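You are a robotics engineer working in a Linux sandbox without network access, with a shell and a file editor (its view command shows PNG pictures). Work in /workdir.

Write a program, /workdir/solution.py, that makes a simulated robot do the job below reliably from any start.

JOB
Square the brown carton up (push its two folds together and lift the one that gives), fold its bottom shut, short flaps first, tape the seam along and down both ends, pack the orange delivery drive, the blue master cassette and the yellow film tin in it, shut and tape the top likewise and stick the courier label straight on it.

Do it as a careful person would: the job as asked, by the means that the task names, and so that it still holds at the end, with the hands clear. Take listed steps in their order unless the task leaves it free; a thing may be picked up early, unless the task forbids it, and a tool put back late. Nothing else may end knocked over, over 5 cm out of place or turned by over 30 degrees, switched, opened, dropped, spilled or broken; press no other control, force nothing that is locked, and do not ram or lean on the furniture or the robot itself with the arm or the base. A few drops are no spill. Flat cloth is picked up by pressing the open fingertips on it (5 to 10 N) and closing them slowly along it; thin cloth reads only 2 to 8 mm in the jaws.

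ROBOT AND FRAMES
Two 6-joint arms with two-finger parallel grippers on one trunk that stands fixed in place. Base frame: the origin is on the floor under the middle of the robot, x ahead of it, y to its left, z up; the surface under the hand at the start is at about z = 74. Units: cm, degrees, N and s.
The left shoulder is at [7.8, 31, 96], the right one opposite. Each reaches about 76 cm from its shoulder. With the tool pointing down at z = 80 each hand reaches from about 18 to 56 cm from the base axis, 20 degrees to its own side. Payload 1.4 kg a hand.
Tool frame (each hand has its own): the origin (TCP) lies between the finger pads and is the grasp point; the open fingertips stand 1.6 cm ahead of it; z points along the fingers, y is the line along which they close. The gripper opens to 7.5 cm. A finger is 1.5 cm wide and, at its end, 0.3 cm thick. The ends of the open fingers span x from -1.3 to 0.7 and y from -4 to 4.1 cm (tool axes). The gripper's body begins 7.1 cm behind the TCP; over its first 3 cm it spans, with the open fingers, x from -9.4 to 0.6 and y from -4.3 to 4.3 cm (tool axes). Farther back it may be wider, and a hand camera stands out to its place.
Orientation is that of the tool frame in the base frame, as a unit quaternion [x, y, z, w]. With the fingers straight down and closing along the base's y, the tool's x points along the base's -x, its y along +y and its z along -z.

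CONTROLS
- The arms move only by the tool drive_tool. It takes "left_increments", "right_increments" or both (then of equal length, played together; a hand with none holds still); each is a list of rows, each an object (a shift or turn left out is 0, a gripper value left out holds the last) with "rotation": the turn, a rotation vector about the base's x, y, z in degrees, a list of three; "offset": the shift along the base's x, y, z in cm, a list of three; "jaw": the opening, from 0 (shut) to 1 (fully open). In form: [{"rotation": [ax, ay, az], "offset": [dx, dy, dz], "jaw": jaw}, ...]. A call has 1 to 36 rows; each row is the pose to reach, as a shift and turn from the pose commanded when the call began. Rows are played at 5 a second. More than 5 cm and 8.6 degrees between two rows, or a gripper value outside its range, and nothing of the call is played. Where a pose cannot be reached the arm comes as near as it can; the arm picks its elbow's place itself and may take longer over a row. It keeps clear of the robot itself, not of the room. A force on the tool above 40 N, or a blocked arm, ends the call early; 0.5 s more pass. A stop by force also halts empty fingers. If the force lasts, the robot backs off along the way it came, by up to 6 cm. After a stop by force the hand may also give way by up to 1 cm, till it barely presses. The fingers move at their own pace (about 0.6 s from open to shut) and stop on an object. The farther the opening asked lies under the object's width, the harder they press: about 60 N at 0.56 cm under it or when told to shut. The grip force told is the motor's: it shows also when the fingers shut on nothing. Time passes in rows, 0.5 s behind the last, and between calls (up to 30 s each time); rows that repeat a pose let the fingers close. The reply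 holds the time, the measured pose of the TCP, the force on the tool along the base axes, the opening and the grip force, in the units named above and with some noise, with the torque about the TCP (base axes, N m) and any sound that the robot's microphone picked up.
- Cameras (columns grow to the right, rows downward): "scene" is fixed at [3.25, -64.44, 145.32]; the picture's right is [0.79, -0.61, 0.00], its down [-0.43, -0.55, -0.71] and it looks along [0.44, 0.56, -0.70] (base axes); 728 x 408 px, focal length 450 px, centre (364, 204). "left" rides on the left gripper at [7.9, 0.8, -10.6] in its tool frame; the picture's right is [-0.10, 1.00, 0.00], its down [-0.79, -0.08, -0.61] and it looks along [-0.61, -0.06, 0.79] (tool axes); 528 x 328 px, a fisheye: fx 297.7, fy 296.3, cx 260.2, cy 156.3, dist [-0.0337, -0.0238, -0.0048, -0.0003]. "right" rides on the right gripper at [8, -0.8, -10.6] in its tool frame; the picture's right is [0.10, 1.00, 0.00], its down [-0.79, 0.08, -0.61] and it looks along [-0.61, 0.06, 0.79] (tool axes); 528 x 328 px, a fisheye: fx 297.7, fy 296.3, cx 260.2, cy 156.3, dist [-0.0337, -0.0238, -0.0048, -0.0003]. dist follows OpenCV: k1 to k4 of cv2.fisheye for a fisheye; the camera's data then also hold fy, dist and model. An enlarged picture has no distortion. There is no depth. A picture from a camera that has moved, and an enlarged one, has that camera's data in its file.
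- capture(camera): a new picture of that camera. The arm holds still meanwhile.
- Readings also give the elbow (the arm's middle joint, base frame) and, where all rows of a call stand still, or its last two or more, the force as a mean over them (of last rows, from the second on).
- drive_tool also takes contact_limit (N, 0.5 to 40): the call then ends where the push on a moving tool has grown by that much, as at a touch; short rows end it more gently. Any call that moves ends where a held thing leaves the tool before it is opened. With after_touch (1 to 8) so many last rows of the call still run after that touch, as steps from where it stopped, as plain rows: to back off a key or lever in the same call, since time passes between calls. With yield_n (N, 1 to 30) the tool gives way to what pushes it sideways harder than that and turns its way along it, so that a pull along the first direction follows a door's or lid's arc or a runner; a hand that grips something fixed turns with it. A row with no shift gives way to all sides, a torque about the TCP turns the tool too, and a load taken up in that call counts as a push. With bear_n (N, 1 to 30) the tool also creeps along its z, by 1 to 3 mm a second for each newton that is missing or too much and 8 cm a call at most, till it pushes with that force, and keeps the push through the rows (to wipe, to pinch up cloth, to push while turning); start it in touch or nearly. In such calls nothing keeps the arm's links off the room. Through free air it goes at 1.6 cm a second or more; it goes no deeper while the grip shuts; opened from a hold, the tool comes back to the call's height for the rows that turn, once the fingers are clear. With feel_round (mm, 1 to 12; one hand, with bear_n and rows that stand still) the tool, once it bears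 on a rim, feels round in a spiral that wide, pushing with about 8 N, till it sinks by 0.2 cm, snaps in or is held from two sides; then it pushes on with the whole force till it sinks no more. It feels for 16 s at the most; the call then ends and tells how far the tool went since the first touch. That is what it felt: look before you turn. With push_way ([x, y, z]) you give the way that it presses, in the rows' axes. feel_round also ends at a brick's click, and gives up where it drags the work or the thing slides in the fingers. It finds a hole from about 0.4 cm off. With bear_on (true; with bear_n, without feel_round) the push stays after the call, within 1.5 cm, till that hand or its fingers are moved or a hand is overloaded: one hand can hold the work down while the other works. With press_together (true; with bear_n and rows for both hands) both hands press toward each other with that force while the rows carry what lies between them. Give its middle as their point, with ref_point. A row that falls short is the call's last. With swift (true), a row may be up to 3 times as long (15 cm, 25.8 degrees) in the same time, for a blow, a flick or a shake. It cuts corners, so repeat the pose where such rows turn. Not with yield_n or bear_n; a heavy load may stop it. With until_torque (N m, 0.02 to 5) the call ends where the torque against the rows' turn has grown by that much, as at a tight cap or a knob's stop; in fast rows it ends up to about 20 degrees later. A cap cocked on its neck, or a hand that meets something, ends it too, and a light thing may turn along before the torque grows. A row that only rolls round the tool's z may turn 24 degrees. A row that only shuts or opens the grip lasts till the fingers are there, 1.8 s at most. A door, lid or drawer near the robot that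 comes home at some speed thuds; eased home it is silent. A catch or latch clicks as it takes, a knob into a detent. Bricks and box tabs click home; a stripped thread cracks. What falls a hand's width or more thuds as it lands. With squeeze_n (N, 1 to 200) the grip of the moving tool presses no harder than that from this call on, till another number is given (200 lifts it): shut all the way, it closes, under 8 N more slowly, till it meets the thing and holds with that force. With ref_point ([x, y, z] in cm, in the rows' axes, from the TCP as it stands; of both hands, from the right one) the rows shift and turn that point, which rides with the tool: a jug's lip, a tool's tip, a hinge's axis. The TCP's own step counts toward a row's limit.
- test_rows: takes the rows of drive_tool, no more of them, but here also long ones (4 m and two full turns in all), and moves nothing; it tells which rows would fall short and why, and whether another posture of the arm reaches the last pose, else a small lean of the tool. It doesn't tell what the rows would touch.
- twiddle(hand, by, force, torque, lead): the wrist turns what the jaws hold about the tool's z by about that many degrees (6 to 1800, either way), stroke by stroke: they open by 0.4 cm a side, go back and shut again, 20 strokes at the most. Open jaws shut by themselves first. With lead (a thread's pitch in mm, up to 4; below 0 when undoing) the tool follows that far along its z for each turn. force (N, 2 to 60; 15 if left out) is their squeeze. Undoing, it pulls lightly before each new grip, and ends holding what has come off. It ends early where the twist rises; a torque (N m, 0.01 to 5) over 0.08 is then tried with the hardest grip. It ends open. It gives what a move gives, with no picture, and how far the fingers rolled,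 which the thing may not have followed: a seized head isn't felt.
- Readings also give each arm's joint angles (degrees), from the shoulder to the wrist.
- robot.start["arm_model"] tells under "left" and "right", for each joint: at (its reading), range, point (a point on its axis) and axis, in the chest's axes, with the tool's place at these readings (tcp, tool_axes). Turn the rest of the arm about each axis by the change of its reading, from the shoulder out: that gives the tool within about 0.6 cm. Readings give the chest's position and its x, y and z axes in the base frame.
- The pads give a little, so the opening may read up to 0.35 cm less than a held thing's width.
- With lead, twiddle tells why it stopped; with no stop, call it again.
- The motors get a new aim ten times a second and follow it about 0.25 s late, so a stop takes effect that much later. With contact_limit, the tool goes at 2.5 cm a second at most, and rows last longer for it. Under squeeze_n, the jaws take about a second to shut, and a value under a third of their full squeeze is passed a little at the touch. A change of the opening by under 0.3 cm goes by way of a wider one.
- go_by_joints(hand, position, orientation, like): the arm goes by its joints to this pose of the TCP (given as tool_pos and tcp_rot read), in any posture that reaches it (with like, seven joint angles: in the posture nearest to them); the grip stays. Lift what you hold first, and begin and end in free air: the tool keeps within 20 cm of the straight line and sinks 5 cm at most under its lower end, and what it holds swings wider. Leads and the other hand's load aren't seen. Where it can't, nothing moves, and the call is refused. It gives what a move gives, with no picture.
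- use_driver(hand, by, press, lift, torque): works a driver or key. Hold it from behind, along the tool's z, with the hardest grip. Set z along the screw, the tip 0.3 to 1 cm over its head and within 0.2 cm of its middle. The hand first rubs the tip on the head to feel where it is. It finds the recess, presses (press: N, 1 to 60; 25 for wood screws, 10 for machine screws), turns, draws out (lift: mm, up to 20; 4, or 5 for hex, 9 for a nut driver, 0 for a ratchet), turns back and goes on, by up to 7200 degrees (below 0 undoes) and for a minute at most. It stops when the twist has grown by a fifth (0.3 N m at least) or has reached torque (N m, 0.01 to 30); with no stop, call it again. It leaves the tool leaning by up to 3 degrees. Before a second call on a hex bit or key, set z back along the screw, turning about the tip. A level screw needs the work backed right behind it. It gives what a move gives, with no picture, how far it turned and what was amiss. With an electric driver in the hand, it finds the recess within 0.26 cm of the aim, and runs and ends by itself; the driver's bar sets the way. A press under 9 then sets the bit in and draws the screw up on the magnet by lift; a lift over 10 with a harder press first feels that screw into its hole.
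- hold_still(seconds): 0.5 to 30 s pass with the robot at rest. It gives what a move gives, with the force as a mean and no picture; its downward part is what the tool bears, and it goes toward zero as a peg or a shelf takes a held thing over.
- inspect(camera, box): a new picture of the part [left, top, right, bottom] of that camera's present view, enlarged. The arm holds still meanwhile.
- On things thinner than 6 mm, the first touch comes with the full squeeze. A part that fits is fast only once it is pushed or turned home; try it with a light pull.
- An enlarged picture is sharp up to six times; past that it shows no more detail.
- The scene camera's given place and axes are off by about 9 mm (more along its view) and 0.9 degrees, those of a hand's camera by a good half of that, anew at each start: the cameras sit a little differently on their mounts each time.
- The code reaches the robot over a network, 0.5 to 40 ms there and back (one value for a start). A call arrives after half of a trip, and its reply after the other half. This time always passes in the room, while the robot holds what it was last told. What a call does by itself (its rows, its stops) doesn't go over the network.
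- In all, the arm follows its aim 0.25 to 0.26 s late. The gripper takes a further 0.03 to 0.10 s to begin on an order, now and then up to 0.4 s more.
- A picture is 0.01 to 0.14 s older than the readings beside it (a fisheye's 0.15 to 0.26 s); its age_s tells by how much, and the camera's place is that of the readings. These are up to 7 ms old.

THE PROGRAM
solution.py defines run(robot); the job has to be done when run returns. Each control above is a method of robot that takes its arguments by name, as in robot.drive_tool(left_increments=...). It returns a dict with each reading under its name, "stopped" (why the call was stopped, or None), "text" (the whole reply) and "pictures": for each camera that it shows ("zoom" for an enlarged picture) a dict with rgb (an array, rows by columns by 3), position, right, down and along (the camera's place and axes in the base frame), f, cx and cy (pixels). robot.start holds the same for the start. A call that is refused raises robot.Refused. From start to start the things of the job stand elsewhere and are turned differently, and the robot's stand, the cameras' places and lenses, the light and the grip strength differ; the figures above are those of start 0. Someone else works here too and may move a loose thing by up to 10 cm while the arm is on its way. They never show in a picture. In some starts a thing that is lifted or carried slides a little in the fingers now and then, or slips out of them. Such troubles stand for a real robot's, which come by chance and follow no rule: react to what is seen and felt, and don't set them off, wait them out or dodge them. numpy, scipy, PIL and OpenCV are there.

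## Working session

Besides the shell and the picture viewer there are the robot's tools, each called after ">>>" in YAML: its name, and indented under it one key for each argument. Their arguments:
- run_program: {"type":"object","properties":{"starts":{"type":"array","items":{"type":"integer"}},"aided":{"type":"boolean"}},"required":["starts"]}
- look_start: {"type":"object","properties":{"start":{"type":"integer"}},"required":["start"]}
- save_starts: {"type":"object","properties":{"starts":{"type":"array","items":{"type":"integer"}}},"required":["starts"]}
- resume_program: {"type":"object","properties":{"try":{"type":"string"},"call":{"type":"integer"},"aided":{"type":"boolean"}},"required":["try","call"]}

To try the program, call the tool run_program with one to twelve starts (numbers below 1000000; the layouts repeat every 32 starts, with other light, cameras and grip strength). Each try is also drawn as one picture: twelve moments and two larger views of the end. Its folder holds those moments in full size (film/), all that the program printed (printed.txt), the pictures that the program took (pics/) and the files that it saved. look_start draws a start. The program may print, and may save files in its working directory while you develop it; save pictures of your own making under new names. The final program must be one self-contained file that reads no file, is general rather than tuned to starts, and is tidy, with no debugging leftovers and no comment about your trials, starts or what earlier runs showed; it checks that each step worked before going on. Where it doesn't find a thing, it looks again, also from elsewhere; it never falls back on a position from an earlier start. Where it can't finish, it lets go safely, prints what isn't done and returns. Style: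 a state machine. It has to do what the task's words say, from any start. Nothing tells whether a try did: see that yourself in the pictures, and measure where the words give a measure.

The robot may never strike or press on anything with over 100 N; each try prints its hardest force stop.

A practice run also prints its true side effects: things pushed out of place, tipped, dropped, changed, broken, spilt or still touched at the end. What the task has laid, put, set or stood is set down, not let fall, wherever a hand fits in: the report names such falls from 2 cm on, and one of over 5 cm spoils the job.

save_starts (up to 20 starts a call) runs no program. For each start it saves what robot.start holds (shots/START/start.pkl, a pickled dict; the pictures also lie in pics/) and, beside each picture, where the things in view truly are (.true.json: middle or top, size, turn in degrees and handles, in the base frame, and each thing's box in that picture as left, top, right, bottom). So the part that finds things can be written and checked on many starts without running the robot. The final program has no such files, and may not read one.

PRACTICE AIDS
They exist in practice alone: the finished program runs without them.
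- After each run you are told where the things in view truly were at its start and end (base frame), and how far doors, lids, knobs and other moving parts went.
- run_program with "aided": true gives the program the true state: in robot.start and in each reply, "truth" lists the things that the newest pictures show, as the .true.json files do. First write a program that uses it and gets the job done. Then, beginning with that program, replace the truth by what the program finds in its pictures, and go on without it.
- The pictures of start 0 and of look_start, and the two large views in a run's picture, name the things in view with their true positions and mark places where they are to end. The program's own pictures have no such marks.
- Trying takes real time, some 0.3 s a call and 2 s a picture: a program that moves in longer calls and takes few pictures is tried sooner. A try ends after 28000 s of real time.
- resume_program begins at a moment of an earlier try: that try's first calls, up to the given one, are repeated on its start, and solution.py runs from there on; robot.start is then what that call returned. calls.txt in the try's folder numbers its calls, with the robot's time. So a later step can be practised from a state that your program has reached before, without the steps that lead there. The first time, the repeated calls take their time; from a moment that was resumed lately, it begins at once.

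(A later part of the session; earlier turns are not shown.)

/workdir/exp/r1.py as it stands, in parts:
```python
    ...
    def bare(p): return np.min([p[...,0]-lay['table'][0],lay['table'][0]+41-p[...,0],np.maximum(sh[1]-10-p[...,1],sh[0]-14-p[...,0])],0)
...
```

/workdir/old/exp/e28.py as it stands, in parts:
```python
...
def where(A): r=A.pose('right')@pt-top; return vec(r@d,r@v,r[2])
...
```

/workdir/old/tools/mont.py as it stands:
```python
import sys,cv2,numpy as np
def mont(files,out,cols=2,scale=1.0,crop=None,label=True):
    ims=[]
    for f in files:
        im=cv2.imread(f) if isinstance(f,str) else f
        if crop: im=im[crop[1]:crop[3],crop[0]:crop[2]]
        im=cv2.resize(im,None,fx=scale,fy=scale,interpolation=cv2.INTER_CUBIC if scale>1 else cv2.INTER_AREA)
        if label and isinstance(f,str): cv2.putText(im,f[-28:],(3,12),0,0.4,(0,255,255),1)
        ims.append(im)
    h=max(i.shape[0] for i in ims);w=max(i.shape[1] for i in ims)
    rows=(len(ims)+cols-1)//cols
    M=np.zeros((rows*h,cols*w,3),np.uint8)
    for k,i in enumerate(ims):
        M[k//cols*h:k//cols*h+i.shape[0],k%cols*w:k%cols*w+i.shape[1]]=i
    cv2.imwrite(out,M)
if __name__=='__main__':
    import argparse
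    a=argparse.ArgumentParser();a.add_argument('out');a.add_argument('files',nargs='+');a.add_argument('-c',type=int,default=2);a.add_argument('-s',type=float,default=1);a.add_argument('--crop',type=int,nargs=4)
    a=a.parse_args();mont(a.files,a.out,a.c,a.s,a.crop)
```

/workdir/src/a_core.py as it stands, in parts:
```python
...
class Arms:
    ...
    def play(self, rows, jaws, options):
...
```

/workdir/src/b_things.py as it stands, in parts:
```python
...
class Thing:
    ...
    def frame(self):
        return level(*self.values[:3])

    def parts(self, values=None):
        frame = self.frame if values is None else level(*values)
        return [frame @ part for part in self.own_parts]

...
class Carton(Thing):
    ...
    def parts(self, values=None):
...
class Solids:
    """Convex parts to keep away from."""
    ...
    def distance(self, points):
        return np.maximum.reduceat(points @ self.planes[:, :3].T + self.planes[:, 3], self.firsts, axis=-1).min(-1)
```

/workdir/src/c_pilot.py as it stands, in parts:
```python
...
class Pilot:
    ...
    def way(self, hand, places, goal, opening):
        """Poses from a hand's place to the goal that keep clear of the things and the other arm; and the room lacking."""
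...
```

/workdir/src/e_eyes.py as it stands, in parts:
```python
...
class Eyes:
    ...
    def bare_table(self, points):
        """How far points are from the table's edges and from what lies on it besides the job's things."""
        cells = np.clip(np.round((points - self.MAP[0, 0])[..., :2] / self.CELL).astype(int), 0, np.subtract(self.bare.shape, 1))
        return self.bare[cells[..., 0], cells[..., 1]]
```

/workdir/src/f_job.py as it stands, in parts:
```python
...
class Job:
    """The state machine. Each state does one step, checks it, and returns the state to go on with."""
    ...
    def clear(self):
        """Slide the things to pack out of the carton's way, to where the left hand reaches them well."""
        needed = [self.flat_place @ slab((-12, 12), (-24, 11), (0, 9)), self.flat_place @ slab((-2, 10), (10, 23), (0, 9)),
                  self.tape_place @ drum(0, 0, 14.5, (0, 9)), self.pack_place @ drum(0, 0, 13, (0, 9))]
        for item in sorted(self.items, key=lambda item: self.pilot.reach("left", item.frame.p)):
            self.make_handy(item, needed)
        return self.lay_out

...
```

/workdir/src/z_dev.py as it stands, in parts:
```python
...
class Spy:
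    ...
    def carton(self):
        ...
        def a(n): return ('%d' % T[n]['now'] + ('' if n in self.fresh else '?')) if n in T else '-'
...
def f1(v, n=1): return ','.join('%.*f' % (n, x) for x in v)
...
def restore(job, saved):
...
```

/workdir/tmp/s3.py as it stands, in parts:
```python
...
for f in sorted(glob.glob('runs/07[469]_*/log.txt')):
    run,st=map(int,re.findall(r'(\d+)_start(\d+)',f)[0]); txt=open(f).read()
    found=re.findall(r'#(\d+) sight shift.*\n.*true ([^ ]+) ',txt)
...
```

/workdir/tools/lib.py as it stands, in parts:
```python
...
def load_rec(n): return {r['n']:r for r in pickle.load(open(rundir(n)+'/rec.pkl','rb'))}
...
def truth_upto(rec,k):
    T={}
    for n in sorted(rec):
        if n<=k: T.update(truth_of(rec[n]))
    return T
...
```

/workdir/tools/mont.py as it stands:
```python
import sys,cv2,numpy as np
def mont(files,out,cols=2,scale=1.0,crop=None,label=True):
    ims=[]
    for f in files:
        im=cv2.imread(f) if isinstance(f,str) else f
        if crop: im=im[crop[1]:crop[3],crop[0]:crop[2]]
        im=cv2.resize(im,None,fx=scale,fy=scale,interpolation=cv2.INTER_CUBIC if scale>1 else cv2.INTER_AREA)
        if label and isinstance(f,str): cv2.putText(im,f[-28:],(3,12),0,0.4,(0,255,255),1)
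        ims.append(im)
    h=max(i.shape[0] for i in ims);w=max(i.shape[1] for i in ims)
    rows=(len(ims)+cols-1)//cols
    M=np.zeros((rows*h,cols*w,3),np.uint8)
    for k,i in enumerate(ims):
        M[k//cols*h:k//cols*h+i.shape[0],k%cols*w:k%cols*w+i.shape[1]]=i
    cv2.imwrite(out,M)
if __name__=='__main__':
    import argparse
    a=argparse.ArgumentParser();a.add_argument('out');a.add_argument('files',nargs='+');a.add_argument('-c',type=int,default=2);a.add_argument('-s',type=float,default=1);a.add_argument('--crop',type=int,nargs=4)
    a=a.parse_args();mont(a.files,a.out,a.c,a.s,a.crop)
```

```bash
cd /workdir && ls tools exp; cat tools/ed.py; cat exp/a2.py; cat exp/r1.py; grep -n "drag\|make_handy\|!!" runs/082_start58/log.txt | head -40
```

```text
exp:
a1.py
a2.py
p1.py
p2.py
r1.py
r10.py
r2.py
r3.py
r4.py
r5.py
r6.py
r9.py
s1.py
tp.py
v1.py
x.py

tools:
build.py
cl.py
dr.py
ed.py
evalbox.py
final.py
kin.py
last.sh
layouts.json
lib.py
lint.py
logs.sh
mont.py
ne.py
plan.py
play.py
pp.py
pv.py
r5.sh
r6.sh
r7.sh
r8.sh
r9.sh
replica.py
rrun.py
side.py
su.py
sum.py
tp.py
tr.py
tv.py
def sub(f,a,b):
    f=__import__('glob').glob('/workdir/src/%s_*.py'%f)[0] if len(f)==1 else f
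    s=open(f).read(); assert s.count(a)==1,(f,a[:60],s.count(a)); open(f,'w').write(s.replace(a,b))
def between(f,a,b,new):
    """replace from the start of a up to (not including) b"""
    f=__import__('glob').glob('/workdir/src/%s_*.py'%f)[0] if len(f)==1 else f
    s=open(f).read(); assert s.count(a)==1,(f,a,s.count(a)); i=s.index(a); j=s.index(b,i+len(a)) if b else len(s); open(f,'w').write(s[:i]+new+s[j:])
# whole job with real vision; logs errors against the truth (if aided)
import functools, builtins
def instrument(job,s):
    E=job.eyes; aided=bool(s.T); inner=E.measure; fit=E.fit; F=[]
    def f(*a): r=fit(*a); F.append(r); return r
    def measure(t,views,*a):
        F.clear(); ok=inner(t,views,*a); sh,v=max(F,key=lambda r:r[0]); e=0*v
        if aided:
            try: e=v-true_values(s.T,s.fresh,t); e[2]=wrap(e[2],180)*(t.name!='film tin')
            except Exception: pass
        if not ok or sh<.5 or (abs(e)>vec(2.5,1.5,5,6,15)[:len(e)]).any(): log('  #%d see %s %s %.2f err %s'%(s.n,t.name.split()[-1],'' if ok else 'NO',sh,f1(e)))
        print(s.n,t.name,'%.2f'%sh,f1(e),file=open('shares.txt','a'))
        return ok
    E.measure,E.fit=measure,f
    sight=Taper.sight
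    def logged(self,*views):
        before=self.lid; sight(self,*views); log('  #%d sight shift %.1f roller'%(s.n,(before.inv()@self.lid.p)[1]),f1(self.roller())); aided and status(job,'  ')
    Taper.sight=logged; roll=Taper.roll; U=[]
    Taper.roll=lambda *a,**k:(lambda r:(U.append('.x'[r]),r)[1])(roll(*a,**k))
    for nm,w in (('up_far_end','on the far end'),('begin_seam','on the flaps'),('finish_seam','along the seam'),('down_near_end','on the near end')):
        setattr(Taper,nm,lambda t,g=getattr(Taper,nm),w=w:(U.clear(),g(t),log('  #%d'%s.n,w,''.join(U)))[1])
    fl=E.find_label; E.find_label=lambda *a:(lambda r:(log('  #%d label %.2f skew %.1f'%(s.n,*r)),r)[1])(fl(*a))
    tc=E.tape_contrast; E.tape_contrast=lambda *a:(lambda r:(log('  #%d contrast'%s.n,' '.join('--' if np.isnan(x) else '%.0f'%(100*x) for x in r)),r)[1])(tc(*a))
    ar=View.area; View.area=lambda v,c,*a:(lambda r:(print(s.n,'area',c,'%.1f'%r,file=open('shares.txt','a')),r)[1])(ar(v,c,*a))
    pu=job.arms.push
    def push(*a):
        import sys; r=pu(*a)
        if sys._getframe(1).f_code.co_name=='feel': print(s.n,'feel',f1(r),file=open('shares.txt','a'))
        return r
    job.arms.push=push; lg=job.arms.lag
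    job.arms.lag=lambda:(lambda r:(print(s.n,'lag %.1f'%r,file=open('shares.txt','a')),r)[1])(lg())
    globals()['print']=lambda *a,**k: builtins.print(*a,**k) if 'file' in k else (log('!! #%d'%s.n,*a),aided and ':' in str(a[0]) and 'Not done' not in a[0] and status(job,'  '))
    def wrapstate(name):
        g=getattr(job,name)
        @functools.wraps(g)
        def state():
            t0=time.process_time(); nxt=g()
            if aided: status(job,'== %s'%name)
            else: log('#%d t%.0f == %s'%(s.n,job.arms.reading['t'],name))
            snapshot(job,nxt and nxt.__name__); s.save()
            if name=='plan': log('  front %.0f flat'%E.front,f1(job.flat_place.p[:2],0),'tape',f1(job.tape_place.p[:2],0),'%.0f'%heading(job.tape_place.R[:,0]),'pack',f1(job.pack_place.p[:2],0),'%.0f'%heading(job.pack_place.R[:,0]))
            if name=='look_inside' and aided and not job.unpacked:
                B,_=true_box(s.T,s.fresh); log('  ',[f1(B.inv()@s.T[TRUE_NAME[t.name]]['centre'])+' t%.0f'%s.T[TRUE_NAME[t.name]]['tilt'] for t in job.items if t not in job.unpacked])
            if name in OPT.get('v','').split(','): snap(s,job.carton.bounds()[0],18)
            return None if name==OPT.get('u') else nxt
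        setattr(job,name,state)
    for n in STATES: 
        if hasattr(job,n): wrapstate(n)
    if 'r' in OPT:
        left=[int(OPT['r'])]; rec=job.recover
        def recover(*a):
            left[0]-=1
            if left[0]<0: snap(s,job.carton.bounds()[0],25); return False
            return rec(*a)
        job.recover=recover
STATES='survey turn_gun plan clear lay_out square_up widen stand_up true_up spread_flaps short_flaps long_flaps take_gun tape lay_gun_down check_tape turn_over pack look_inside take_label stick_label check_label tidy'.split()
def main(s):
    job=Job(s); instrument(job,s); trace_moves(job,OPT.get('t','').split(','))
    if s.saved: name=restore(job,s.saved); job.survey=getattr(job,OPT.get('s') or name)
    job.run(); log('cpu %.0f'%time.process_time())
def main(s):
    job=Job(s); E=job.eyes; R=s._r; lay=R.lay; m=R.m
    def measure(thing,hands=None): thing.values=true_values(s.T,s.fresh,thing); return True
    V=type('V',(),dict(area=lambda *a:9)); E.look=lambda c:[V()]; E.tape_contrast=lambda *a:np.ones(3); E.find_label=lambda *a:(1,0); Taper.sight=lambda *a:None; Taper.roll=(lambda r:lambda *a,**k:(r(*a,**k),True)[1])(Taper.roll)
    def survey(*a):
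        for t in all_things(job): measure(t)
        E.front,E.side=lay['table']
    sh=R.T0.get('yellow t-shirt',{}).get('centre',[lay['table'][0]+26,56.3])
    def bare(p): return np.min([p[...,0]-lay['table'][0],lay['table'][0]+41-p[...,0],np.maximum(sh[1]-10-p[...,1],sh[0]-14-p[...,0])],0)
    E.measure,E.survey,E.bare_table=measure,survey,bare
    trace_moves(job,OPT.get('t','').split(','))
    def drag(item,way):
        b=m.body(TRUE_NAME[item.name]); R.d.qpos[m.jnt_qposadr[b.jntadr[0]]:][:2]=way[-1][:2]/100; s.hold_still(seconds=.1); measure(item)
    job.drag=drag
    tape=job.tape
    def square_up():
        c=job.carton; R.put(c.frame@Pose(.4*Z,turn(X,90))@Pose(6.5*spoke(132)),48); s.hold_still(seconds=.1); measure(c); E.locate(c); return job.stand_up
    job.square_up=square_up
    def taped():
        for w in('left','right','front','back'):
            j=w+(' top flap' if job.carton.floored else ' bottom flap')
            if w in('front','back'): m.joint(j).range[:]=(1.555,1.575)
        q=R.d.joint('left wall').qpos[0]; m.joint('left wall').range[:]=(q-.01,q+.01)
        return tape()
    job.tape=taped
    def until(job,name):
        if name=='plan': log('  flat',f1(job.flat_place.p[:2]),'tape',f1(job.tape_place.p[:2]),'%.0f'%heading(job.tape_place.R[:,0]),'pack',f1(job.pack_place.p[:2]),'%.0f'%heading(job.pack_place.R[:,0]))
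        if name=='clear': log('  ',[f1(t.values[:2],0) for t in job.items])
        if name=='pack':
            B,_=true_box(s.T); log('  ',[f1(B.inv()@s.T[TRUE_NAME[t.name]]['centre'])+' t%.0f'%s.T[TRUE_NAME[t.name]]['tilt'] for t in job.items if t not in job.unpacked])
        if name in OPT.get('v','').split(','): snap(s,true_box(s.T)[0].p,25)
        return name==OPT.get('u')
    drive(job,job.survey,until); log('! done t%.0f n%d'%(job.arms.reading['t'],s.n))
38:!! #382 pack: stopped in row 3 (left hand): the held thing left the tool; the commanded pose is now the measured one
42:!! #429 pack: stopped in row 3 (left hand): the force on the tool passed its limit at 43 N (the readings are from after the stop); the commanded pose is now the measured one
52:!! #546 pack: the master cassette was not found
60:!! #606 pack: the master cassette was not found
62:!! #621 Not done: pack and the steps after it.
```

```bash
cd /workdir && ls runs/082_start58/film; python3 tools/mont.py tmp/m.png runs/082_start58/pics/000_scene.png runs/082_start58/pics/00[0-9]_left.png runs/082_start58/pics/43[0-9]_left.png -c 3 -s 0.9; ls runs/082_start58/pics | head -8
```

```text
00_0s.png
01_49s.png
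02_124s.png
03_169s.png
04_242s.png
05_424s.png
06_503s.png
07_617s.png
08_689s.png
09_722s.png
10_793s.png
11_813s.png
000_left.json
000_left.png
000_right.json
000_right.png
000_scene.json
000_scene.png
005_left.json
005_left.png
```

View /workdir/tmp/m.png

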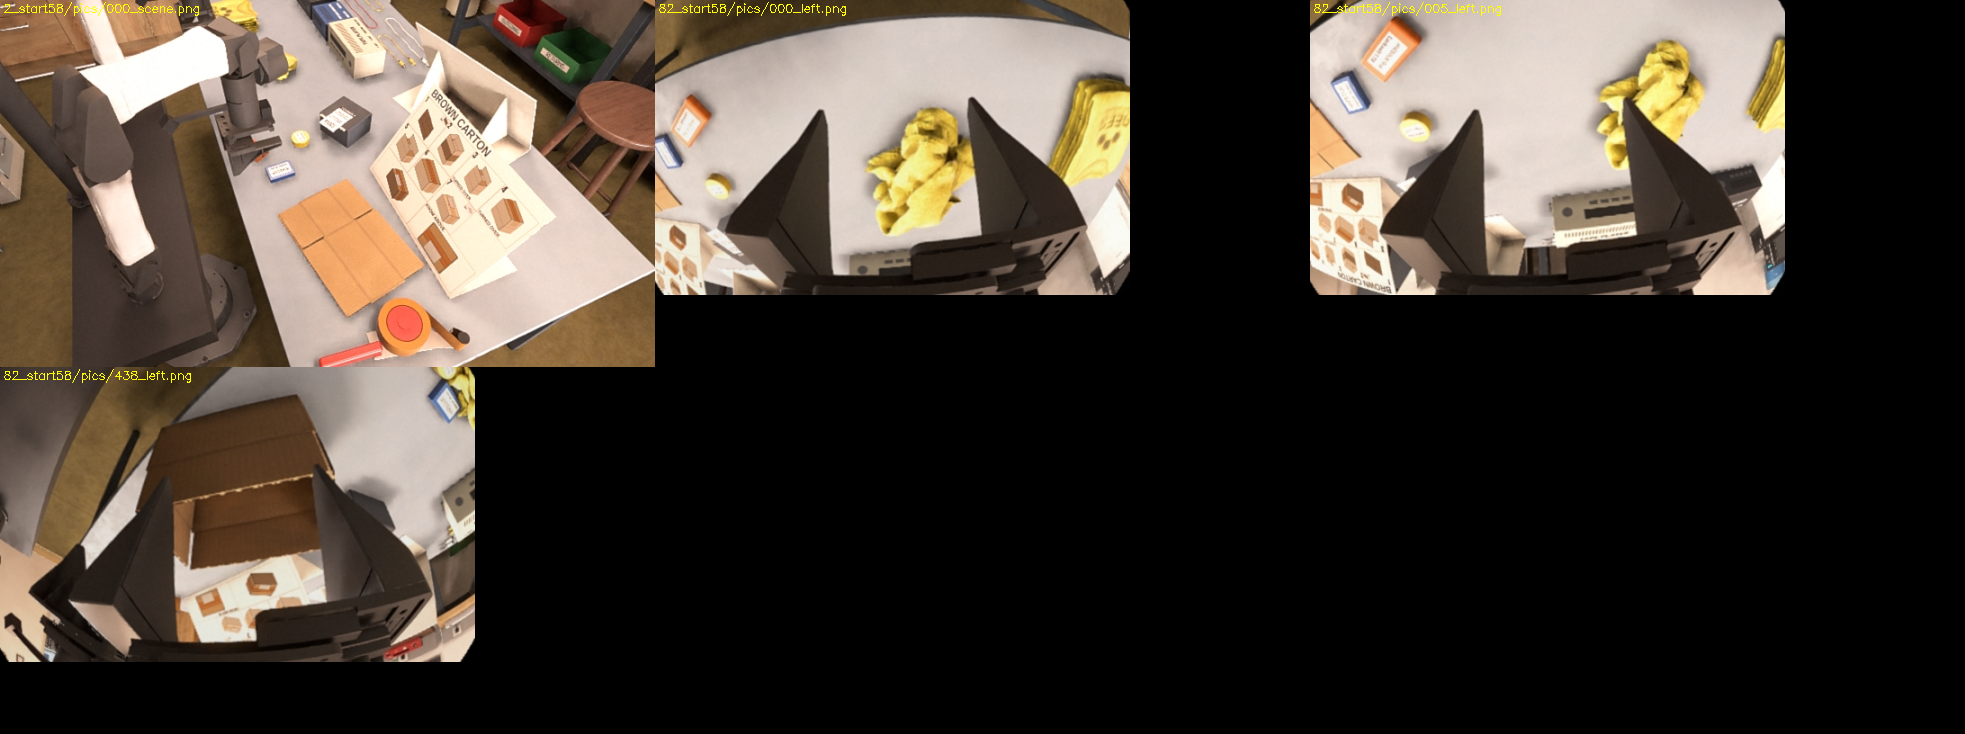

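```bash
cd /workdir && cat src/z_dev.py | head -150; head -c 2500 runs/082_start58/log.txt
```

```text
# ---------------- development only ----------------
import pickle, os, time, glob
np.set_printoptions(precision=2, suppress=True, linewidth=200)
_LOG = None
def log(*a):
    global _LOG
    if _LOG is None: _LOG = open('log.txt', 'a')
    print(*a, file=_LOG, flush=True)

class Spy:
    """Wraps robot: numbers calls, keeps truth, saves everything."""
    def __init__(self, robot, resume=None):
        self._r = robot; self.Refused = robot.Refused; self.start = dict(robot.start); self.n = 0
        self.T = {}; self.rec = []; self.saved = None
        if resume:
            d = glob.glob('/workdir/runs/%03d_start%s' % (resume[0], resume[2]))[0]; self.n = resume[1]
            self.rec = [r for r in pickle.load(open(d + '/rec.pkl', 'rb')) if r['n'] <= self.n]
            if 'arm_model' not in self.start: self.start['arm_model'] = self.rec[0]['reply']['arm_model']
            for r in self.rec:
                self._truth(r['reply'])
            for r in self.rec[::-1]:
                if 'left_tool_pos' in r['reply']:
                    for k, v in r['reply'].items(): self.start.setdefault(k, v)
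                    break
            self.saved = next((r['state'] for r in self.rec[::-1] if 'state' in r), None); self.exact = 'state' in self.rec[-1]
        else:
            os.makedirs('my', exist_ok=True)
            for c, p in self.start.get('pictures', {}).items():
                if 'rgb' in p: cv2.imwrite('my/000_%s.png' % c, p['rgb'][:, :, ::-1])
            self.rec.append(dict(n=0, name='start', args={}, reply=self._strip(self.start)))
        self._truth(self.start)
    def _strip(self, r):
        r = dict(r); r['pictures'] = {c: {k: v for k, v in p.items() if k != 'rgb'} for c, p in r.get('pictures', {}).items()}
        return r
    def _truth(self, r):
        self.fresh = set()
        for t in r.get('truth', []) or []:
            n = t['name'].replace('brown carton ', '').replace('brown ', ''); self.T[n] = t; self.fresh.add(n)
    def __getattr__(self, name):
        f = getattr(self._r, name)
        def call(**k):
            try: r = f(**k)
            except self.Refused as e:
                self.n += 1; log('REFUSED', name, e); raise
            self.n += 1; self._truth(r)
            self.rec.append(dict(n=self.n, name=name, args=k, reply=self._strip(r)))
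            for c, p in r.get('pictures', {}).items():
                os.makedirs('my', exist_ok=True); cv2.imwrite('my/%03d_%s.png' % (self.n, k.get('camera', c)), p['rgb'][:, :, ::-1])
            if r.get('stopped'): log('  #%d stopped: %s' % (self.n, r['stopped']))
            for line in r['text'].split('\n'):
                if not line.startswith(('t:', 'left_', 'right_', 'chest', 'taken', 'stops so far', 'heard: rip')) and 'joints allow' not in line and 'times; it' not in line and line != r.get('stopped'): log('  #%d' % self.n, line[:200])
            return r
        return call
    def save(self):
        pickle.dump(self.rec, open('rec.pkl', 'wb'))
    def carton(self):
        T = self.T
        def a(n): return ('%d' % T[n]['now'] + ('' if n in self.fresh else '?')) if n in T else '-'
        if 'left wall' not in T: return ''
        try: B, th = true_box(T, self.fresh)
        except Exception: return 'box?'
        return ('box %s y%.0f r%.0f p%.0f th%.0f bot %s top %s' % (','.join('%.1f' % x for x in B.p), heading(B.R[:, 0]) - 90, math.degrees(math.asin(B.R[2, 0])), math.degrees(math.atan2(B.R[2, 1], B.R[2, 2])), th,
            '/'.join(a(w + ' bottom flap') for w in ('left', 'right', 'front', 'back')), '/'.join(a(w + ' top flap') for w in ('left', 'right', 'front', 'back')))).replace('/-', '/0', 2 * ('right top flap' not in T)).replace('/0?', '/0').replace(' 0?', ' 0').replace(' bot 0/0/0/0', '').replace(' top 0/0/0/0', '')

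def proj(p,P):
    d=P-p['position']; z=d@p['along']; return p['cx']+p['f']*(d@p['right'])/z, p['cy']+p['f']*(d@p['down'])/z
def snap(s,c,cm=22):
    sc=s.rec[0]['reply']['pictures']['scene']; c=np.array(c,float)
    w=min(203,cm*sc['f']/((c-sc['position'])@sc['along']))
    u,v=proj(sc,c); u=min(max(u,w*1.78),728-w*1.78); v=min(max(v,w),408-w)
    return s.inspect(camera='scene',box=[int(u-w*1.78),int(v-w),int(u+w*1.78),int(v+w)])

def true_box(T, names=None):
    """Carton frame from truth: x to left wall, y front->back, z to top; origin at centre. Returns pose, shear angle."""
    names = names if names is not None else T
    th = next((T[w]['now'] if w != 'back wall' else 180 - T[w]['now'] for w in ('left wall', 'right wall', 'back wall') if w in names), T['left wall']['now'])
    d = vec(-math.cos(math.radians(th)), math.sin(math.radians(th)), 0); n = vec(d[1], -d[0], 0)
    mid = {'front': -6.5 * d - .175 * Y, 'back': 6.5 * d + .175 * Y, 'left': 10 * X + .175 * n, 'right': -10 * X - .175 * n}
    a, b = [], []
    for k, m in mid.items():
        w = 'carton' if k == 'front' else k + ' wall'
        if w in names: a.append(m); b.append(T[w]['centre'])
        for e, sg in (('top', 1), ('bottom', -1)):
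            f = '%s %s flap' % (k, e)
            if f in names: a.append(m + sg * (4.8 if k in ('front', 'back') else 4.45) * Z); b.append(T[f]['pivot'])
    a, b = np.array(a), np.array(b)
    R = Rotation.align_vectors(b - b.mean(0), a - a.mean(0))[0].as_matrix()
    return Pose(b.mean(0) - R @ a.mean(0), R), th


def f1(v, n=1): return ','.join('%.*f' % (n, x) for x in v)
TRUE_NAME = {'delivery drive': 'orange delivery drive', 'film tin': 'yellow film tin', 'master cassette': 'blue master cassette', 'tape gun': 'red tape gun'}
def true_values(T, fresh, thing, lying=None):
    if thing.name == 'carton':
        try: B, th = true_box(T, fresh); assert len([n for n in fresh if 'flap' in n or 'wall' in n]) > 3
        except Exception: B, th = true_box(T)
        if thing.lying if lying is None else lying: return vec(*(B @ (-6.5 * spoke(180 - th)))[:2], heading(B.R[:, 0]), th)
        return vec(*B.p[:2], heading(B.R[:, 0]), th if B.R[2, 2] > 0 else 180 - th)
    if thing.name == 'label feeder':
        t = T.setdefault('label0', T['courier label']); return vec(*t['centre'][:2], t['yaw'] + 90)
    t = T[TRUE_NAME[thing.name]]; p = np.array(t['centre'], float)
    if thing.name == 'tape gun': p = p + turn(Z, t['yaw']) @ vec(3.4, .85, 0)
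    return vec(*p[:2], t.get('yaw', 0))

def status(job, tag=''):
    A = job.arms; s = A.robot; t = '#%d t%.0f %s ' % (s.n, A.reading['t'], tag)
    try: B, th = true_box(s.T, s.fresh)
    except Exception: B = Pose()
    if abs(B.R[2, 2]) > 0.97: B = Pose(B.p + 4.98 * Z, turn(Z, wrap(heading(B.R[:, 0]) - 30, 180) + 30))
    for h in HANDS:
        gun = A.load[h][0] > 3; pt = Gun.TAPING_HOLD.inv() @ Gun.ROLLER if gun else TIP; p = B.inv() @ (A.pose(h) @ pt)
        if np.linalg.norm(p) < 25: t += '%s[%s] F%s w%.1f| ' % (h[0].upper(), f1(p), f1(B.R.T @ A.push(h, pt), 1 if gun else 0), A.width(h))
        if gun and 'red tape gun' in s.fresh:
            t += '%s ' % (A.reading.get('heard') or ''); g = s.T['red tape gun']; c = np.array(g['centre']); E = A.pose(h) @ Gun.TAPING_HOLD.inv()
            R = Rotation.align_vectors([unit(c - g['handles'][0])], [E.R @ unit(vec(9.35, 1.75, 0))])[0].as_matrix() @ E.R
            t += 'true %s a%.0f| ' % (f1(B.inv() @ (c + R @ vec(14.1, -5, 0))), heading((-R[2, 0], R[:, 0] @ B.R[:, 0])))
    log(t, s.carton())

def snapshot(job, state):
    A = job.arms; s, r, mv = A.robot, A.reading, A.__dict__.pop('move', None); A.robot = A.reading = None
    def enc(o):
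        if isinstance(o, Pose): return ('Pose', o.__dict__)
        if isinstance(o, Thing): return ('Thing', o.name)
        if isinstance(o, dict): return {k: enc(v) for k, v in o.items()}
        if isinstance(o, (list, tuple)): return [enc(v) for v in o]
        return o
    plain = lambda o: {k: enc(v) for k, v in o.__dict__.items() if not isinstance(v, (Arms, Pilot, Eyes)) and k not in ('robot', 'reading', 'model', 'gaps') and not callable(v)}
    d = dict(state=state, job=plain(job), arms=plain(A), pilot=plain(job.pilot), eyes=plain(job.eyes), bias={h: A.model[h].bias for h in HANDS},
             things={t.name: {k: v for k, v in t.__dict__.items() if k in ('values', 'lying', 'floored', 'short', 'long', 'taped', 'base')} for t in all_things(job)})
    s.rec[-1]['state'] = pickle.dumps(d); A.robot, A.reading = s, r
    if mv: A.move = mv
def all_things(job): return [v for v in job.__dict__.values() if isinstance(v, Thing)] + job.items
def restore(job, saved):
    d = pickle.loads(saved); names = {t.name: t for t in all_things(job)}
    def dec(o):
        if isinstance(o, tuple) and len(o) == 2 and isinstance(o[0], str): return Pose(**o[1]) if o[0] == 'Pose' else names[o[1]]
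        if isinstance(o, dict): return {k: dec(v) for k, v in o.items()}
        if isinstance(o, list): return [dec(v) for v in o]
        return o
    for k, o in (('job', job), ('arms', job.arms), ('pilot', job.pilot), ('eyes', job.eyes)): o.__dict__.update(dec(d[k]))
    for h in HANDS: job.arms.model[h].bias = d['bias'][h]
    for n, v in d['things'].items(): names[n].__dict__.update(v)
    A = job.arms; c = job.carton
    if len(c.values) > 4: c.long = 90 * (c.values[4] > 60); c.taped = bool(c.long); c.values = c.values[:4]
    if not A.robot.exact:
        rec = A.robot.rec
        for r in rec[max(k for k, r in enumerate(rec) if 'state' in r) + 1:]:
            for h in HANDS:
                if h + '_increments' in r['args']:
#52 t55 == survey  box 51.0,-29.5,74.6 y11 r0 p90 th2
  ROOM -5.7 turn_gun.plan {'yaw': -6.0, 'nearer': 0, 'aside': -54.0}
#65 t70 == turn_gun  box 51.0,-29.5,74.6 y11 r0 p90 th2
#65 t70 == plan  box 51.0,-29.5,74.6 y11 r0 p90 th2
  front 28 flat 44,-3 tape 44,-5 -28 pack 38,3 60
  ROOM -0.7 drawing.plan {'pitch': 0, 'roll': 0, 'yaw': 0}
  ROOM -0.7 drawing.plan {'pitch': 0, 'roll': 0, 'yaw': 0}
  #103 see tin NO 0.01 err 4.9,-21.4,-0.0
  #106 see tin NO 0.00 err 9.3,-25.1,-0.0
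  #111 see tin NO 0.13 err 20.3,-20.5,0.0
  #116 see tin NO 0.14 err 10.2,-24.9,-0.0
#153 t162 == clear  box 51.0,-29.5,74.6 y11 r0 p90 th2
#180 t196 == lay_out  box 45.1,-10.4,74.6 y1 r0 p90 th2
#198 t229 == square_up L[9.4,13.1,-8.3] F0,-1,-0 w7.5| R[-11.1,17.1,-10.3] F-0,0,0 w7.5|  box 44.2,-8.8,79.5 y-2 r-0 p90 th52
#212 t258 == stand_up L[11.9,11.0,8.3] F0,-0,0 w7.5| R[-9.8,13.2,8.4] F0,-0,-1 w7.5|  box 42.0,-3.0,85.4 y2 r-0 p-180 th84 bot 44/35/-1/-1 top 0/0/4/0
#212 t258 == true_up L[11.9,11.0,8.3] F0,-0,0 w7.5| R[-9.8,13.2,8.4] F0,-0,-1 w7.5|  box 42.0,-3.0,85.4 y2 r-0 p-180 th84 bot 44/35/-1/-1 top 0/0/4/0
#226 t283 == short_flaps L[12.7,12.5,8.3] F0,-0,-0 w7.5| R[-10.0,14.2,8.3] F-0,-0,0 w7.4|  box 42.0,-2.9,85.4 y1 r-0 p-180 th87 bot 105/106/-1/-1 top 0/0/3/0
#249 t325 == long_flaps L[-5.4,0.7,-0.5] F0,-0,-21 w3.6| R[-0.5,-9.7,5.7] F-0,-1,1 w0.0|  box 43.5,-4.8,85.4 y-116 r-0 p180 th87 bot 98/99/90/90 top 0/0/3/0
#252 t328 == turn_gun L[-5.4,0.7,-0.5] F0,-0,-21 w3.6|  box 43.5,-4.8,85.4 y-116 r-0 p180 th87 bot 98/99/90/90 top 0/0/3/0
#259 t340 == take_gun L[-5.4,0.7,-0.5] F0,-0,-21 w3.6|  true 40.6,-35.1,-5.0 a90|  box 43.5,-4.8,85.4 y-116 r-0 p180 th87 bot 98/99/90/90 top 0/0/3/0
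  #265 sight shift 0.6 roller 8.6,-0.1,3.3
#265 t350    L[-5.3,0.7,-0.4] F0,-0,-21 w3.6| R[8.7,0.5,3.3] F-0.0,0.4,-0.9 w2.2|  true 8.2,0.1,3.0 a8|  box 43.5,-4.8,85.4 y-115 r-0 p180 th87 bot 97/98/90/90 top 0/0/3?/0
  #280 on the far end ...x..x.....
  #287 on the flaps x.x...
  #297 along the seam xxxxxxxx
  #316 heard: snap
  #317 on the near end ....x...x..x.....
#318 t411 == tape L[1.3,5.9,4.3] F0,-1,-0 w0.0| R[-16.0,1.3,-3.6] F0.2,-0.0,-0.5 w2.2|  true -16.2,0.7,-4.1 a33|  box 43.5,-4.9,85.4 y-115 r-0 p-180 th87 bot 96/95/90/90 top 0/0/3?/0
  #319 LACK 15 put_back right
#325 t428 == lay_gun_down  box 43.5,-4.9,85.4 y-115 r-0 p-180 th87 bot 96?/95/90/90 top 0/0/3?/0
  #339 contrast 43 53 55 57 56 55 54 53 60 59 58 55 51 47 46 43 44 46 34
  #339 contrast 120 113 109
  #339 contrast 19 26 26
#
```

```bash
cd /workdir && cat tools/cl.py; ls runs | awk -F_ '{print $1}' | uniq -c | tail -12; ls runs/07[5-9]*/rec.pkl runs/08*/rec.pkl | wc -l
```

```text
# cl.py run starts: clasp attempts
import sys,re
exec(open('/workdir/tools/play.py').read())
run=int(sys.argv[1])
for st in map(int,sys.argv[2:]):
    P=Play(run,st)
    for k0 in map(int,re.findall(r'#(\d+) t\d+ == square_up',open(rundir((run,st))+'/log.txt').read())):
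        P.state(k0); c=P.job.carton; out=['err',f1(c.values-P.truth(c,k0))]; F=(c.frame@Pose(R=turn(Z,-90))).inv()
        ks=[k for k in range(k0+1,k0+8) if k in P.rec and P.rec[k]['name']=='drive_tool']; j=next(k for k in ks if len(P.rec[k]['args'])>1)
        for k in (j-1,j,j+1):
            r=P.rec[k]; P.A.reading=r['reply']; B,th=true_box(truth_upto(P.rec,k),set(truth_of(r)))
            if k<j: out+=['near x',f1([(F@P.A.tip(h))[0] for h in HANDS])]
            else: out+=['|']+[h[0]+f1((B.inv()@P.A.tip(h))[1:]) for h in HANDS]+['th%.0f'%th]
        print(st,*out)
      8 071
      1 072
      1 073
     12 074
      1 075
     12 076
      1 077
      1 078
     12 079
     12 080
     12 081
     12 082
49
```

```bash
cd /workdir && cat tools/play.py; cat tools/dr.py; sed -n 150,214p src/z_dev.py
```

```text
exec(open('/workdir/tools/lib.py').read())
class Play:
    """A recorded run: views by call number."""
    def __init__(s,run,st):
        s.key=(run,st); s.rec=load_rec(s.key); s.start=dict(s.rec[0]['reply']); d=rundir(s.key)
        s.start['pictures']={c:dict(p,rgb=cv2.imread(next(f for f in (d+'/my/000_%s.png'%c,d+'/pics/000_%s.png'%c,'/workdir/shots/%d/pics/000_%s.png'%(st,c)) if os.path.exists(f)))[:,:,::-1].copy()) for c,p in s.start['pictures'].items()}
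        s.job=Job(s); s.E=s.job.eyes; s.A=s.job.arms; s.first=[s.E.view(c,p) for c,p in s.start['pictures'].items()]
        s.shots=[k for k,r in s.rec.items() if r['name'] in('capture','inspect')]; s.at=0
    def view(s,k):
        s.A.reading=next(s.rec[j]['reply'] for j in range(k,-1,-1) if j in s.rec and 'left_tool_pos' in s.rec[j]['reply'])
        return s.E.view(s.rec[k]['args']['camera'],load_pic(s.key,k,s.rec))
    def truth(s,thing,k=9999):
        T=truth_upto(s.rec,k); T['label0']=next(truth_of(r)['courier label'] for r in s.rec.values() if 'courier label' in truth_of(r))
        return true_values(T,set(truth_of(s.rec[k])) if k in s.rec else T,thing)
    def state(s,k):
        s.exact=True; return restore(s.job,next(s.rec[j]['state'] for j in range(k,-1,-1) if j in s.rec and 'state' in s.rec[j]))
    def feed(s):
        def look(cams):
            out=[s.view(k) for k in s.shots[s.at:s.at+len(cams)]]; s.at+=len(cams); return out
        s.E.look=look; s.job.pilot.go=lambda *a,**k:None
def show(s,parts,txt='',size=200):
    V=s.view; im=V.rgb[:,:,::-1].copy(); im[V.seen==0]//=2; k=size/im.shape[0]; im=cv2.resize(im,None,fx=k,fy=k,interpolation=cv2.INTER_AREA)
    for (_,ch),col in zip(s.patches,((0,255,0),(255,0,255))):
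        m=cv2.resize(s.silhouette(parts,ch,s.shift)[0],im.shape[1::-1]); cv2.drawContours(im,cv2.findContours(m,cv2.RETR_LIST,cv2.CHAIN_APPROX_NONE)[0],-1,col,1)
    cv2.putText(im,txt,(2,12),0,.45,(0,255,255)); return im
KEEP=[]; _refine=refine
def refine(sightings,shape,*a,**k):
    r=_refine(sightings,shape,*a,**k); KEEP.append((sightings,shape(r[0]),r[1])); return r
def trace(run,st,a,b,k0=None):
    P=Play(run,st); P.state(k0 or b); P.T={}
    for k in range(a,b+1):
        r=P.rec.get(k)
        if not r or r['name']!='drive_tool': continue
        P.A.reading=r['reply']; P.n=k; P.T=truth_upto(P.rec,k); P.fresh=set(truth_of(r)); y=r['reply']
        print('#%d n%d'%(k,max(len(r['args'].get(h+'_increments',[])) for h in HANDS)),*['%s %s F%s'%(h[0],f1(P.A.tip(h)-74*Z),f1(y[h+'_force'],0)) for h in HANDS],Spy.carton(P),y.get('heard') or '')
def guntrace(run,st,a,b):
    P=Play(run,st); P.state(b)
    for k in range(a,b+1):
        r=P.rec.get(k)
        if not r or r['name']!='drive_tool' or 'red tape gun' not in truth_of(r): continue
        A=P.A; A.reading=r['reply']; T=truth_upto(P.rec,k); g=T['red tape gun']; c=np.array(g['centre']); E=A.pose('right')@Gun.TAPING_HOLD.inv()
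        B,_=true_box(T); B=Pose(B.p+4.98*Z,turn(Z,wrap(heading(B.R[:,0])-30,180)+30)); d=E.R.T@(c-g['handles'][0])
        R=Rotation.align_vectors([unit(c-g['handles'][0])],[E.R@unit(vec(9.35,1.75,0))])[0].as_matrix()@E.R
        print('#%d'%k,'read',f1(B.inv()@(E@Gun.ROLLER)),'true',f1(B.inv()@(c+R@vec(14.1,-5,0))),'handle',f1(E.inv()@g['handles'][0]),'dir %.1f %.1f'%(heading(d)-10.6,heading(d[::2])),'w%.2f'%A.width('right'),'g%.0f'%r['reply']['right_grip_force'],r['reply'].get('heard') or '')
exec(open('/workdir/tools/play.py').read())
def dr(run,st,name,a,b):
    P=Play(run,st); P.state(b); P.rec=P.rec; print(st,name,'feeder',f1(P.job.feeder.values,0))
    for k in range(a,b):
        r=P.rec[k]
        if r['name']!='drive_tool': continue
        P.A.reading=y=r['reply']; t=truth_upto(P.rec,k)[TRUE_NAME[name]]
        for h in HANDS:
            n=len(r['args'].get(h+'_increments',[]))
            if n>1 and P.A.tip(h)[2]<77.5: print(k,h[0],n,f1(P.A.tip(h)),'lean%.0f'%np.degrees(np.arccos(-P.A.pose(h).R[2,2])),'F',f1(y[h+'_force'],0),'w%.1f'%y[h+'_width'],f1(t['centre']),t['yaw'])
if __name__=='__main__': dr(int(sys.argv[1]),int(sys.argv[2]),sys.argv[3],int(sys.argv[4]),int(sys.argv[5]))
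                if h + '_increments' in r['args']:
                    row, y = r['args'][h + '_increments'][-1], r['reply']; A.sent[h] = Pose(A.sent[h].p + row['offset'], from_rotvec(row['rotation']) @ A.sent[h].R)
                    if y['stopped']: A.sent[h] = Pose(y[h + '_tool_pos'], Rotation.from_quat(y[h + '_tcp_rot']).as_matrix())
        for h in HANDS:
            pt = Gun.TAPING_HOLD.inv() @ Gun.ROLLER if A.load[h][0] > 3 else TIP; P = A.pose(h); A.aim[h] = Pose(P.p, P.R, A.push(h, pt), pt)
    return d['state']

def trace_moves(job, states):
    A = job.arms; inner = A.move
    def move(*a, **k):
        import sys; f = sys._getframe(1).f_code.co_name
        for part in ([[x] for x in a] if f + '+' in states and a else [a]):
            try: inner(*part, **k)
            finally:
                if f in states or f + '+' in states: status(job, f[:5])
    A.move = move

def drive(job, state, until=None):
    """Plain loop over the states, without retries."""
    while state:
        t0 = time.process_time(); name = state.__name__; state = state()
        status(job, '== %s cpu%.0f' % (name, time.process_time() - t0)); snapshot(job, state and state.__name__)
        if not REPLICA: job.arms.robot.save()
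        if until and until(job, name): break

_choose = Pilot.choose
def _logged_choose(self, plan, *a, **k):
    import sys; choice, room = _choose(self, plan, *a, **k)
    if room < float(OPT.get('room', 0)): log('  ROOM %.1f' % room, plan.__qualname__.replace('.<locals>', '')[4:], {n: v if isinstance(v, str) else np.round(v).tolist() for n, v in choice.items()})
    return choice, room
Pilot.choose = _logged_choose
OPT = {}

_way = Pilot.way
def _logged_way(self, hand, *a):
    r = _way(self, hand, *a); self._lacks = getattr(self, '_lacks', {}); self._lacks[id(r[0][0])] = r[1]; return r
Pilot.way = _logged_way
_go = Pilot.go
def _logged_go(self, *a, **k):
    import sys; A = self.arms; own = A.__dict__.get('move'); inner = A.move; who = sys._getframe(1).f_code.co_name
    def move(*steps, **kw):
        (h, p), = steps[0].items(); lack = self._lacks.get(id(p), 0)
        if lack > 3: log('  #%d LACK %.0f' % (A.robot.n, lack), who, h)
        inner(*steps, **kw)
    A.move = move
    try: _go(self, *a, **k)
    finally:
        del A.move; self.__dict__.pop('_lacks', None)
        if own: A.move = own
Pilot.go = _logged_go

def inspect_ends(job):
    """Orthographic pictures of both end walls, saved as ends.png."""
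    c = job.carton; lid = job.facing(0, c.lid); out = []
    for end, hand in ((1, 'right'), (-1, 'left')):
        target = lid @ vec(10.35 * end, 0, -5)
        def plan(yaw, pitch):
            axes = lid.R @ turn(Z, yaw) @ turn(Y, -pitch) @ DOWN
            return [{hand: placing(vec(8.0, 0, -10.6) + 25 * turn(Y, -35) @ Z, target, axes)}]
        job.pilot.park()
        job.pilot.go(job.pilot.steps(plan, job.pilot.solids(), 7.5, yaw=(135, 125, 115, 105) if end > 0 else (0, -15, -30), pitch=(20, 10, 0))[0], {hand: 7.5})
        (v,) = job.eyes.look([hand]); g = slab([10.35 * end], np.arange(-8, 8, .07), np.arange(1.5, -11, -.07))
        im = v.sample(lid @ g.reshape(229, -1, 3).transpose(1, 0, 2)).astype(float)
        out.append(np.clip(im * 150 / np.median(im[60:120, 60:170, 0]), 0, 255)[:, :, ::-1])
    cv2.imwrite('ends.png', np.hstack(out)); job.pilot.park()
```

```bash
cd /workdir && cat > tools/mh.py <<'E'
# offline clearing: plots ways over recorded maps.  mh.py [cache]
import sys,re
exec(open('/workdir/tools/play.py').read())
CACHE='/workdir/tmp/mh.pkl'
if not os.path.exists(CACHE):
    out={}
    for d in sorted(glob.glob('/workdir/runs/0[78]*_start*/rec.pkl')):
        run,st=map(int,re.findall(r'(\d+)_start(\d+)',d)[0])
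        if run<74: continue
        L=open(d[:-7]+'log.txt').read(); a=re.findall(r'#(\d+) t\d+ == plan',L); b=re.findall(r'#(\d+) t\d+ == clear',L)
        if not(a and b): continue
        rec=load_rec((run,st)); a,b=int(a[0]),int(b[0])
        T0,T1=truth_upto(rec,a),truth_upto(rec,min(b+40,max(rec)))
        if 'yellow film tin' not in T0: continue
        out[run,st]=dict(start=rec[0]['reply'],reading=next(rec[j]['reply'] for j in range(a,-1,-1) if 'left_tool_pos' in rec[j]['reply']),state=rec[a]['state'],T0=T0,T1=T1,n=b-a)
    pickle.dump(out,open(CACHE,'wb'))
D=pickle.load(open(CACHE,'rb'))
class R: exact=True; n=0
def job_of(k):
    d=D[k]; r=R(); r.start=d['start']; job=Job(r); job.arms.reading=d['reading']; restore(job,d['state']); return job
def px(p): return np.stack([(62-np.asarray(p)[...,1])*3,(84-np.asarray(p)[...,0])*3],-1).astype(np.int32)
def draw(job,k):
    B=job.eyes.bare[:136,100:284][::-1,::-1]; im=cv2.resize(np.where(B>0,150+np.minimum(B,8)*12,40).astype(np.uint8),None,fx=1.5,fy=1.5,interpolation=0); im=cv2.cvtColor(im,cv2.COLOR_GRAY2BGR)
    for p in job.feeder.parts(): cv2.fillConvexPoly(im,cv2.convexHull(px(p)),(60,60,60))
    cv2.fillConvexPoly(im,cv2.convexHull(px(np.vstack(job.carton.parts()))),(120,170,210))
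    cv2.putText(im,'%d/%d'%k,(2,12),0,.4,(0,255,255)); return im
COL={'orange':(0,120,255),'yellow':(0,200,200),'blue':(255,60,0)}
def poly(im,it,vals,fill):
    h=cv2.convexHull(px(it.parts(vals)[0])); cv2.fillConvexPoly(im,h,COL[it.colour]) if fill else cv2.polylines(im,[h],True,COL[it.colour])
def simulate(k):
    job=job_of(k); im=draw(job,k); job.eyes.locate=lambda *a:None; worst=[9,9,9]; n=[0]
    for it in job.items: poly(im,it,it.values,0)
    def drag(item,way):
        n[0]+=1; cv2.polylines(im,[px(np.array(way))],False,COL[item.colour]); pts=np.vstack([np.linspace(a,b,30) for a,b in zip(way,way[1:])])
        far=np.linalg.norm(pts-pts[0],axis=1)>3
        for j,dist in enumerate((Solids([o.parts()[0] for o in job.items if o is not item]).distance(pts+Z),Solids(job.feeder.parts()).distance(pts+Z),job.eyes.bare_table(pts))):
            if far.any(): worst[j]=min(worst[j],(dist-item.radius)[far].min())
        item.values[:2]=way[-1][:2]
    job.drag=drag; job.clear()
    for it in job.items: poly(im,it,it.values,1)
    return job,im,worst,n[0]
if __name__=='__main__':
    seen={}
    for k in D: seen[k[1]%32]=k
    seen[99]=(82,26); ims=[]
    for _,k in sorted(seen.items()):
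        job,im,w,n=simulate(k); ims.append(im); sh=next((t['centre'] for nm,t in D[k]['T0'].items() if 'shirt' in nm and 'stack' not in nm),[0,0])
        print(k,'n',n,'way',f1(w),'end',*[f1(it.values[:2],0) for it in job.items],'bare',f1([job.eyes.bare_table(it.frame.p)-it.radius for it in job.items],0),'shirt',f1(sh[:2],0))
    ims+=[0*ims[0]]*(-len(ims)%6); cv2.imwrite('/workdir/tmp/m.png',np.vstack([np.hstack(ims[i:i+6]) for i in range(0,len(ims),6)]))
E
time python3 tools/mh.py
```

```text
(76, 32) n 3 way 3.4,1.2,0.2 end 35,47 46,46 50,36 bare 3,0,8 shirt 48,56
(80, 33) n 2 way -0.1,7.3,-0.5 end 33,47 39,23 45,45 bare 3,12,-0 shirt 48,56
(76, 66) n 3 way -3.4,0.1,-2.1 end 31,47 49,36 40,36 bare -0,-0,1 shirt 48,46
(76, 67) n 3 way -2.9,0.3,1.0 end 44,47 49,26 50,36 bare 1,17,9 shirt 53,56
(76, 36) n 3 way 2.7,-0.2,-3.8 end 40,47 49,41 50,31 bare 1,11,12 shirt 58,61
(76, 37) n 3 way 1.4,7.7,4.2 end 38,36 49,41 41,47 bare 4,11,7 shirt 53,61
(76, 38) n 1 way -1.3,0.6,9.0 end 34,21 45,47 49,31 bare 1,11,16 shirt 0,0
(79, 39) n 3 way 0.7,0.6,5.4 end 49,41 50,31 38,47 bare 13,12,5 shirt 0,0
(76, 40) n 3 way 0.2,6.8,-0.2 end 47,47 41,38 50,34 bare 3,-0,7 shirt 63,56
(76, 41) n 2 way -0.9,4.5,-1.1 end 35,23 45,38 47,47 bare 1,14,3 shirt 0,0
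(80, 74) n 3 way 1.3,3.4,0.8 end 40,47 32,46 50,36 bare 3,1,8 shirt 53,56
(76, 43) n 2 way -0.4,6.7,-1.6 end 35,47 40,24 47,42 bare 2,10,3 shirt 0,0
(80, 44) n 3 way -1.1,0.6,-0.8 end 39,47 50,29 49,39 bare 0,14,7 shirt 58,56
(80, 45) n 3 way -3.4,2.3,6.9 end 50,31 43,39 40,47 bare 16,12,7 shirt 0,0
(80, 46) n 3 way 2.9,0.2,-1.1 end 43,47 48,25 49,35 bare 0,17,9 shirt 0,0
(80, 47) n 3 way -0.4,5.3,2.7 end 37,47 50,31 48,40 bare 3,18,11 shirt 53,61
(80, 48) n 3 way -0.1,0.9,1.8 end 42,47 50,27 50,35 bare 2,13,6 shirt 58,51
(80, 49) n 2 way -0.7,3.8,-3.3 end 45,47 44,29 50,36 bare 6,8,12 shirt 0,0
(80, 50) n 3 way 2.7,-0.7,-0.2 end 44,27 50,36 37,47 bare 7,-0,0 shirt 53,46
(80, 51) n 3 way -1.5,-0.8,1.4 end 36,47 50,35 48,44 bare 2,12,1 shirt 53,56
(80, 52) n 3 way -0.8,-0.7,0.2 end 35,47 50,36 46,47 bare 1,15,3 shirt 53,61
(80, 53) n 2 way -1.0,-0.1,2.8 end 30,23 50,36 43,47 bare 2,14,3 shirt 0,0
(82, 54) n 3 way 2.9,5.1,1.2 end 41,36 50,29 42,47 bare 2,14,4 shirt 58,56
(82, 55) n 3 way -0.4,3.3,2.8 end 50,32 44,38 47,47 bare 6,3,4 shirt 63,61
(82, 56) n 2 way -4.5,1.1,8.4 end 32,32 47,47 38,47 bare 4,10,10 shirt 0,0
(82, 57) n 3 way 0.6,3.4,-0.3 end 36,47 44,36 46,46 bare 2,11,-0 shirt 0,0
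(82, 58) n 3 way -3.5,2.0,-2.8 end 36,47 50,30 44,38 bare -0,7,0 shirt 53,46
(82, 60) n 3 way -2.1,9.0,2.2 end 41,47 50,27 50,35 bare 2,14,12 shirt 58,66
(82, 61) n 3 way 3.3,0.8,0.7 end 39,47 50,26 50,36 bare 1,14,5 shirt 58,51
(82, 62) n 3 way -1.6,1.7,2.9 end 38,39 31,47 50,35 bare 3,4,4 shirt 48,51
(82, 63) n 2 way 1.4,7.1,3.9 end 40,47 49,26 37,33 bare 6,18,4 shirt 53,61
(82, 26) n 3 way -3.5,2.2,-2.8 end 36,47 50,30 44,38 bare 0,7,0 shirt 53,46
real	0m11.217s
user	0m16.016s
sys	0m2.255s
```

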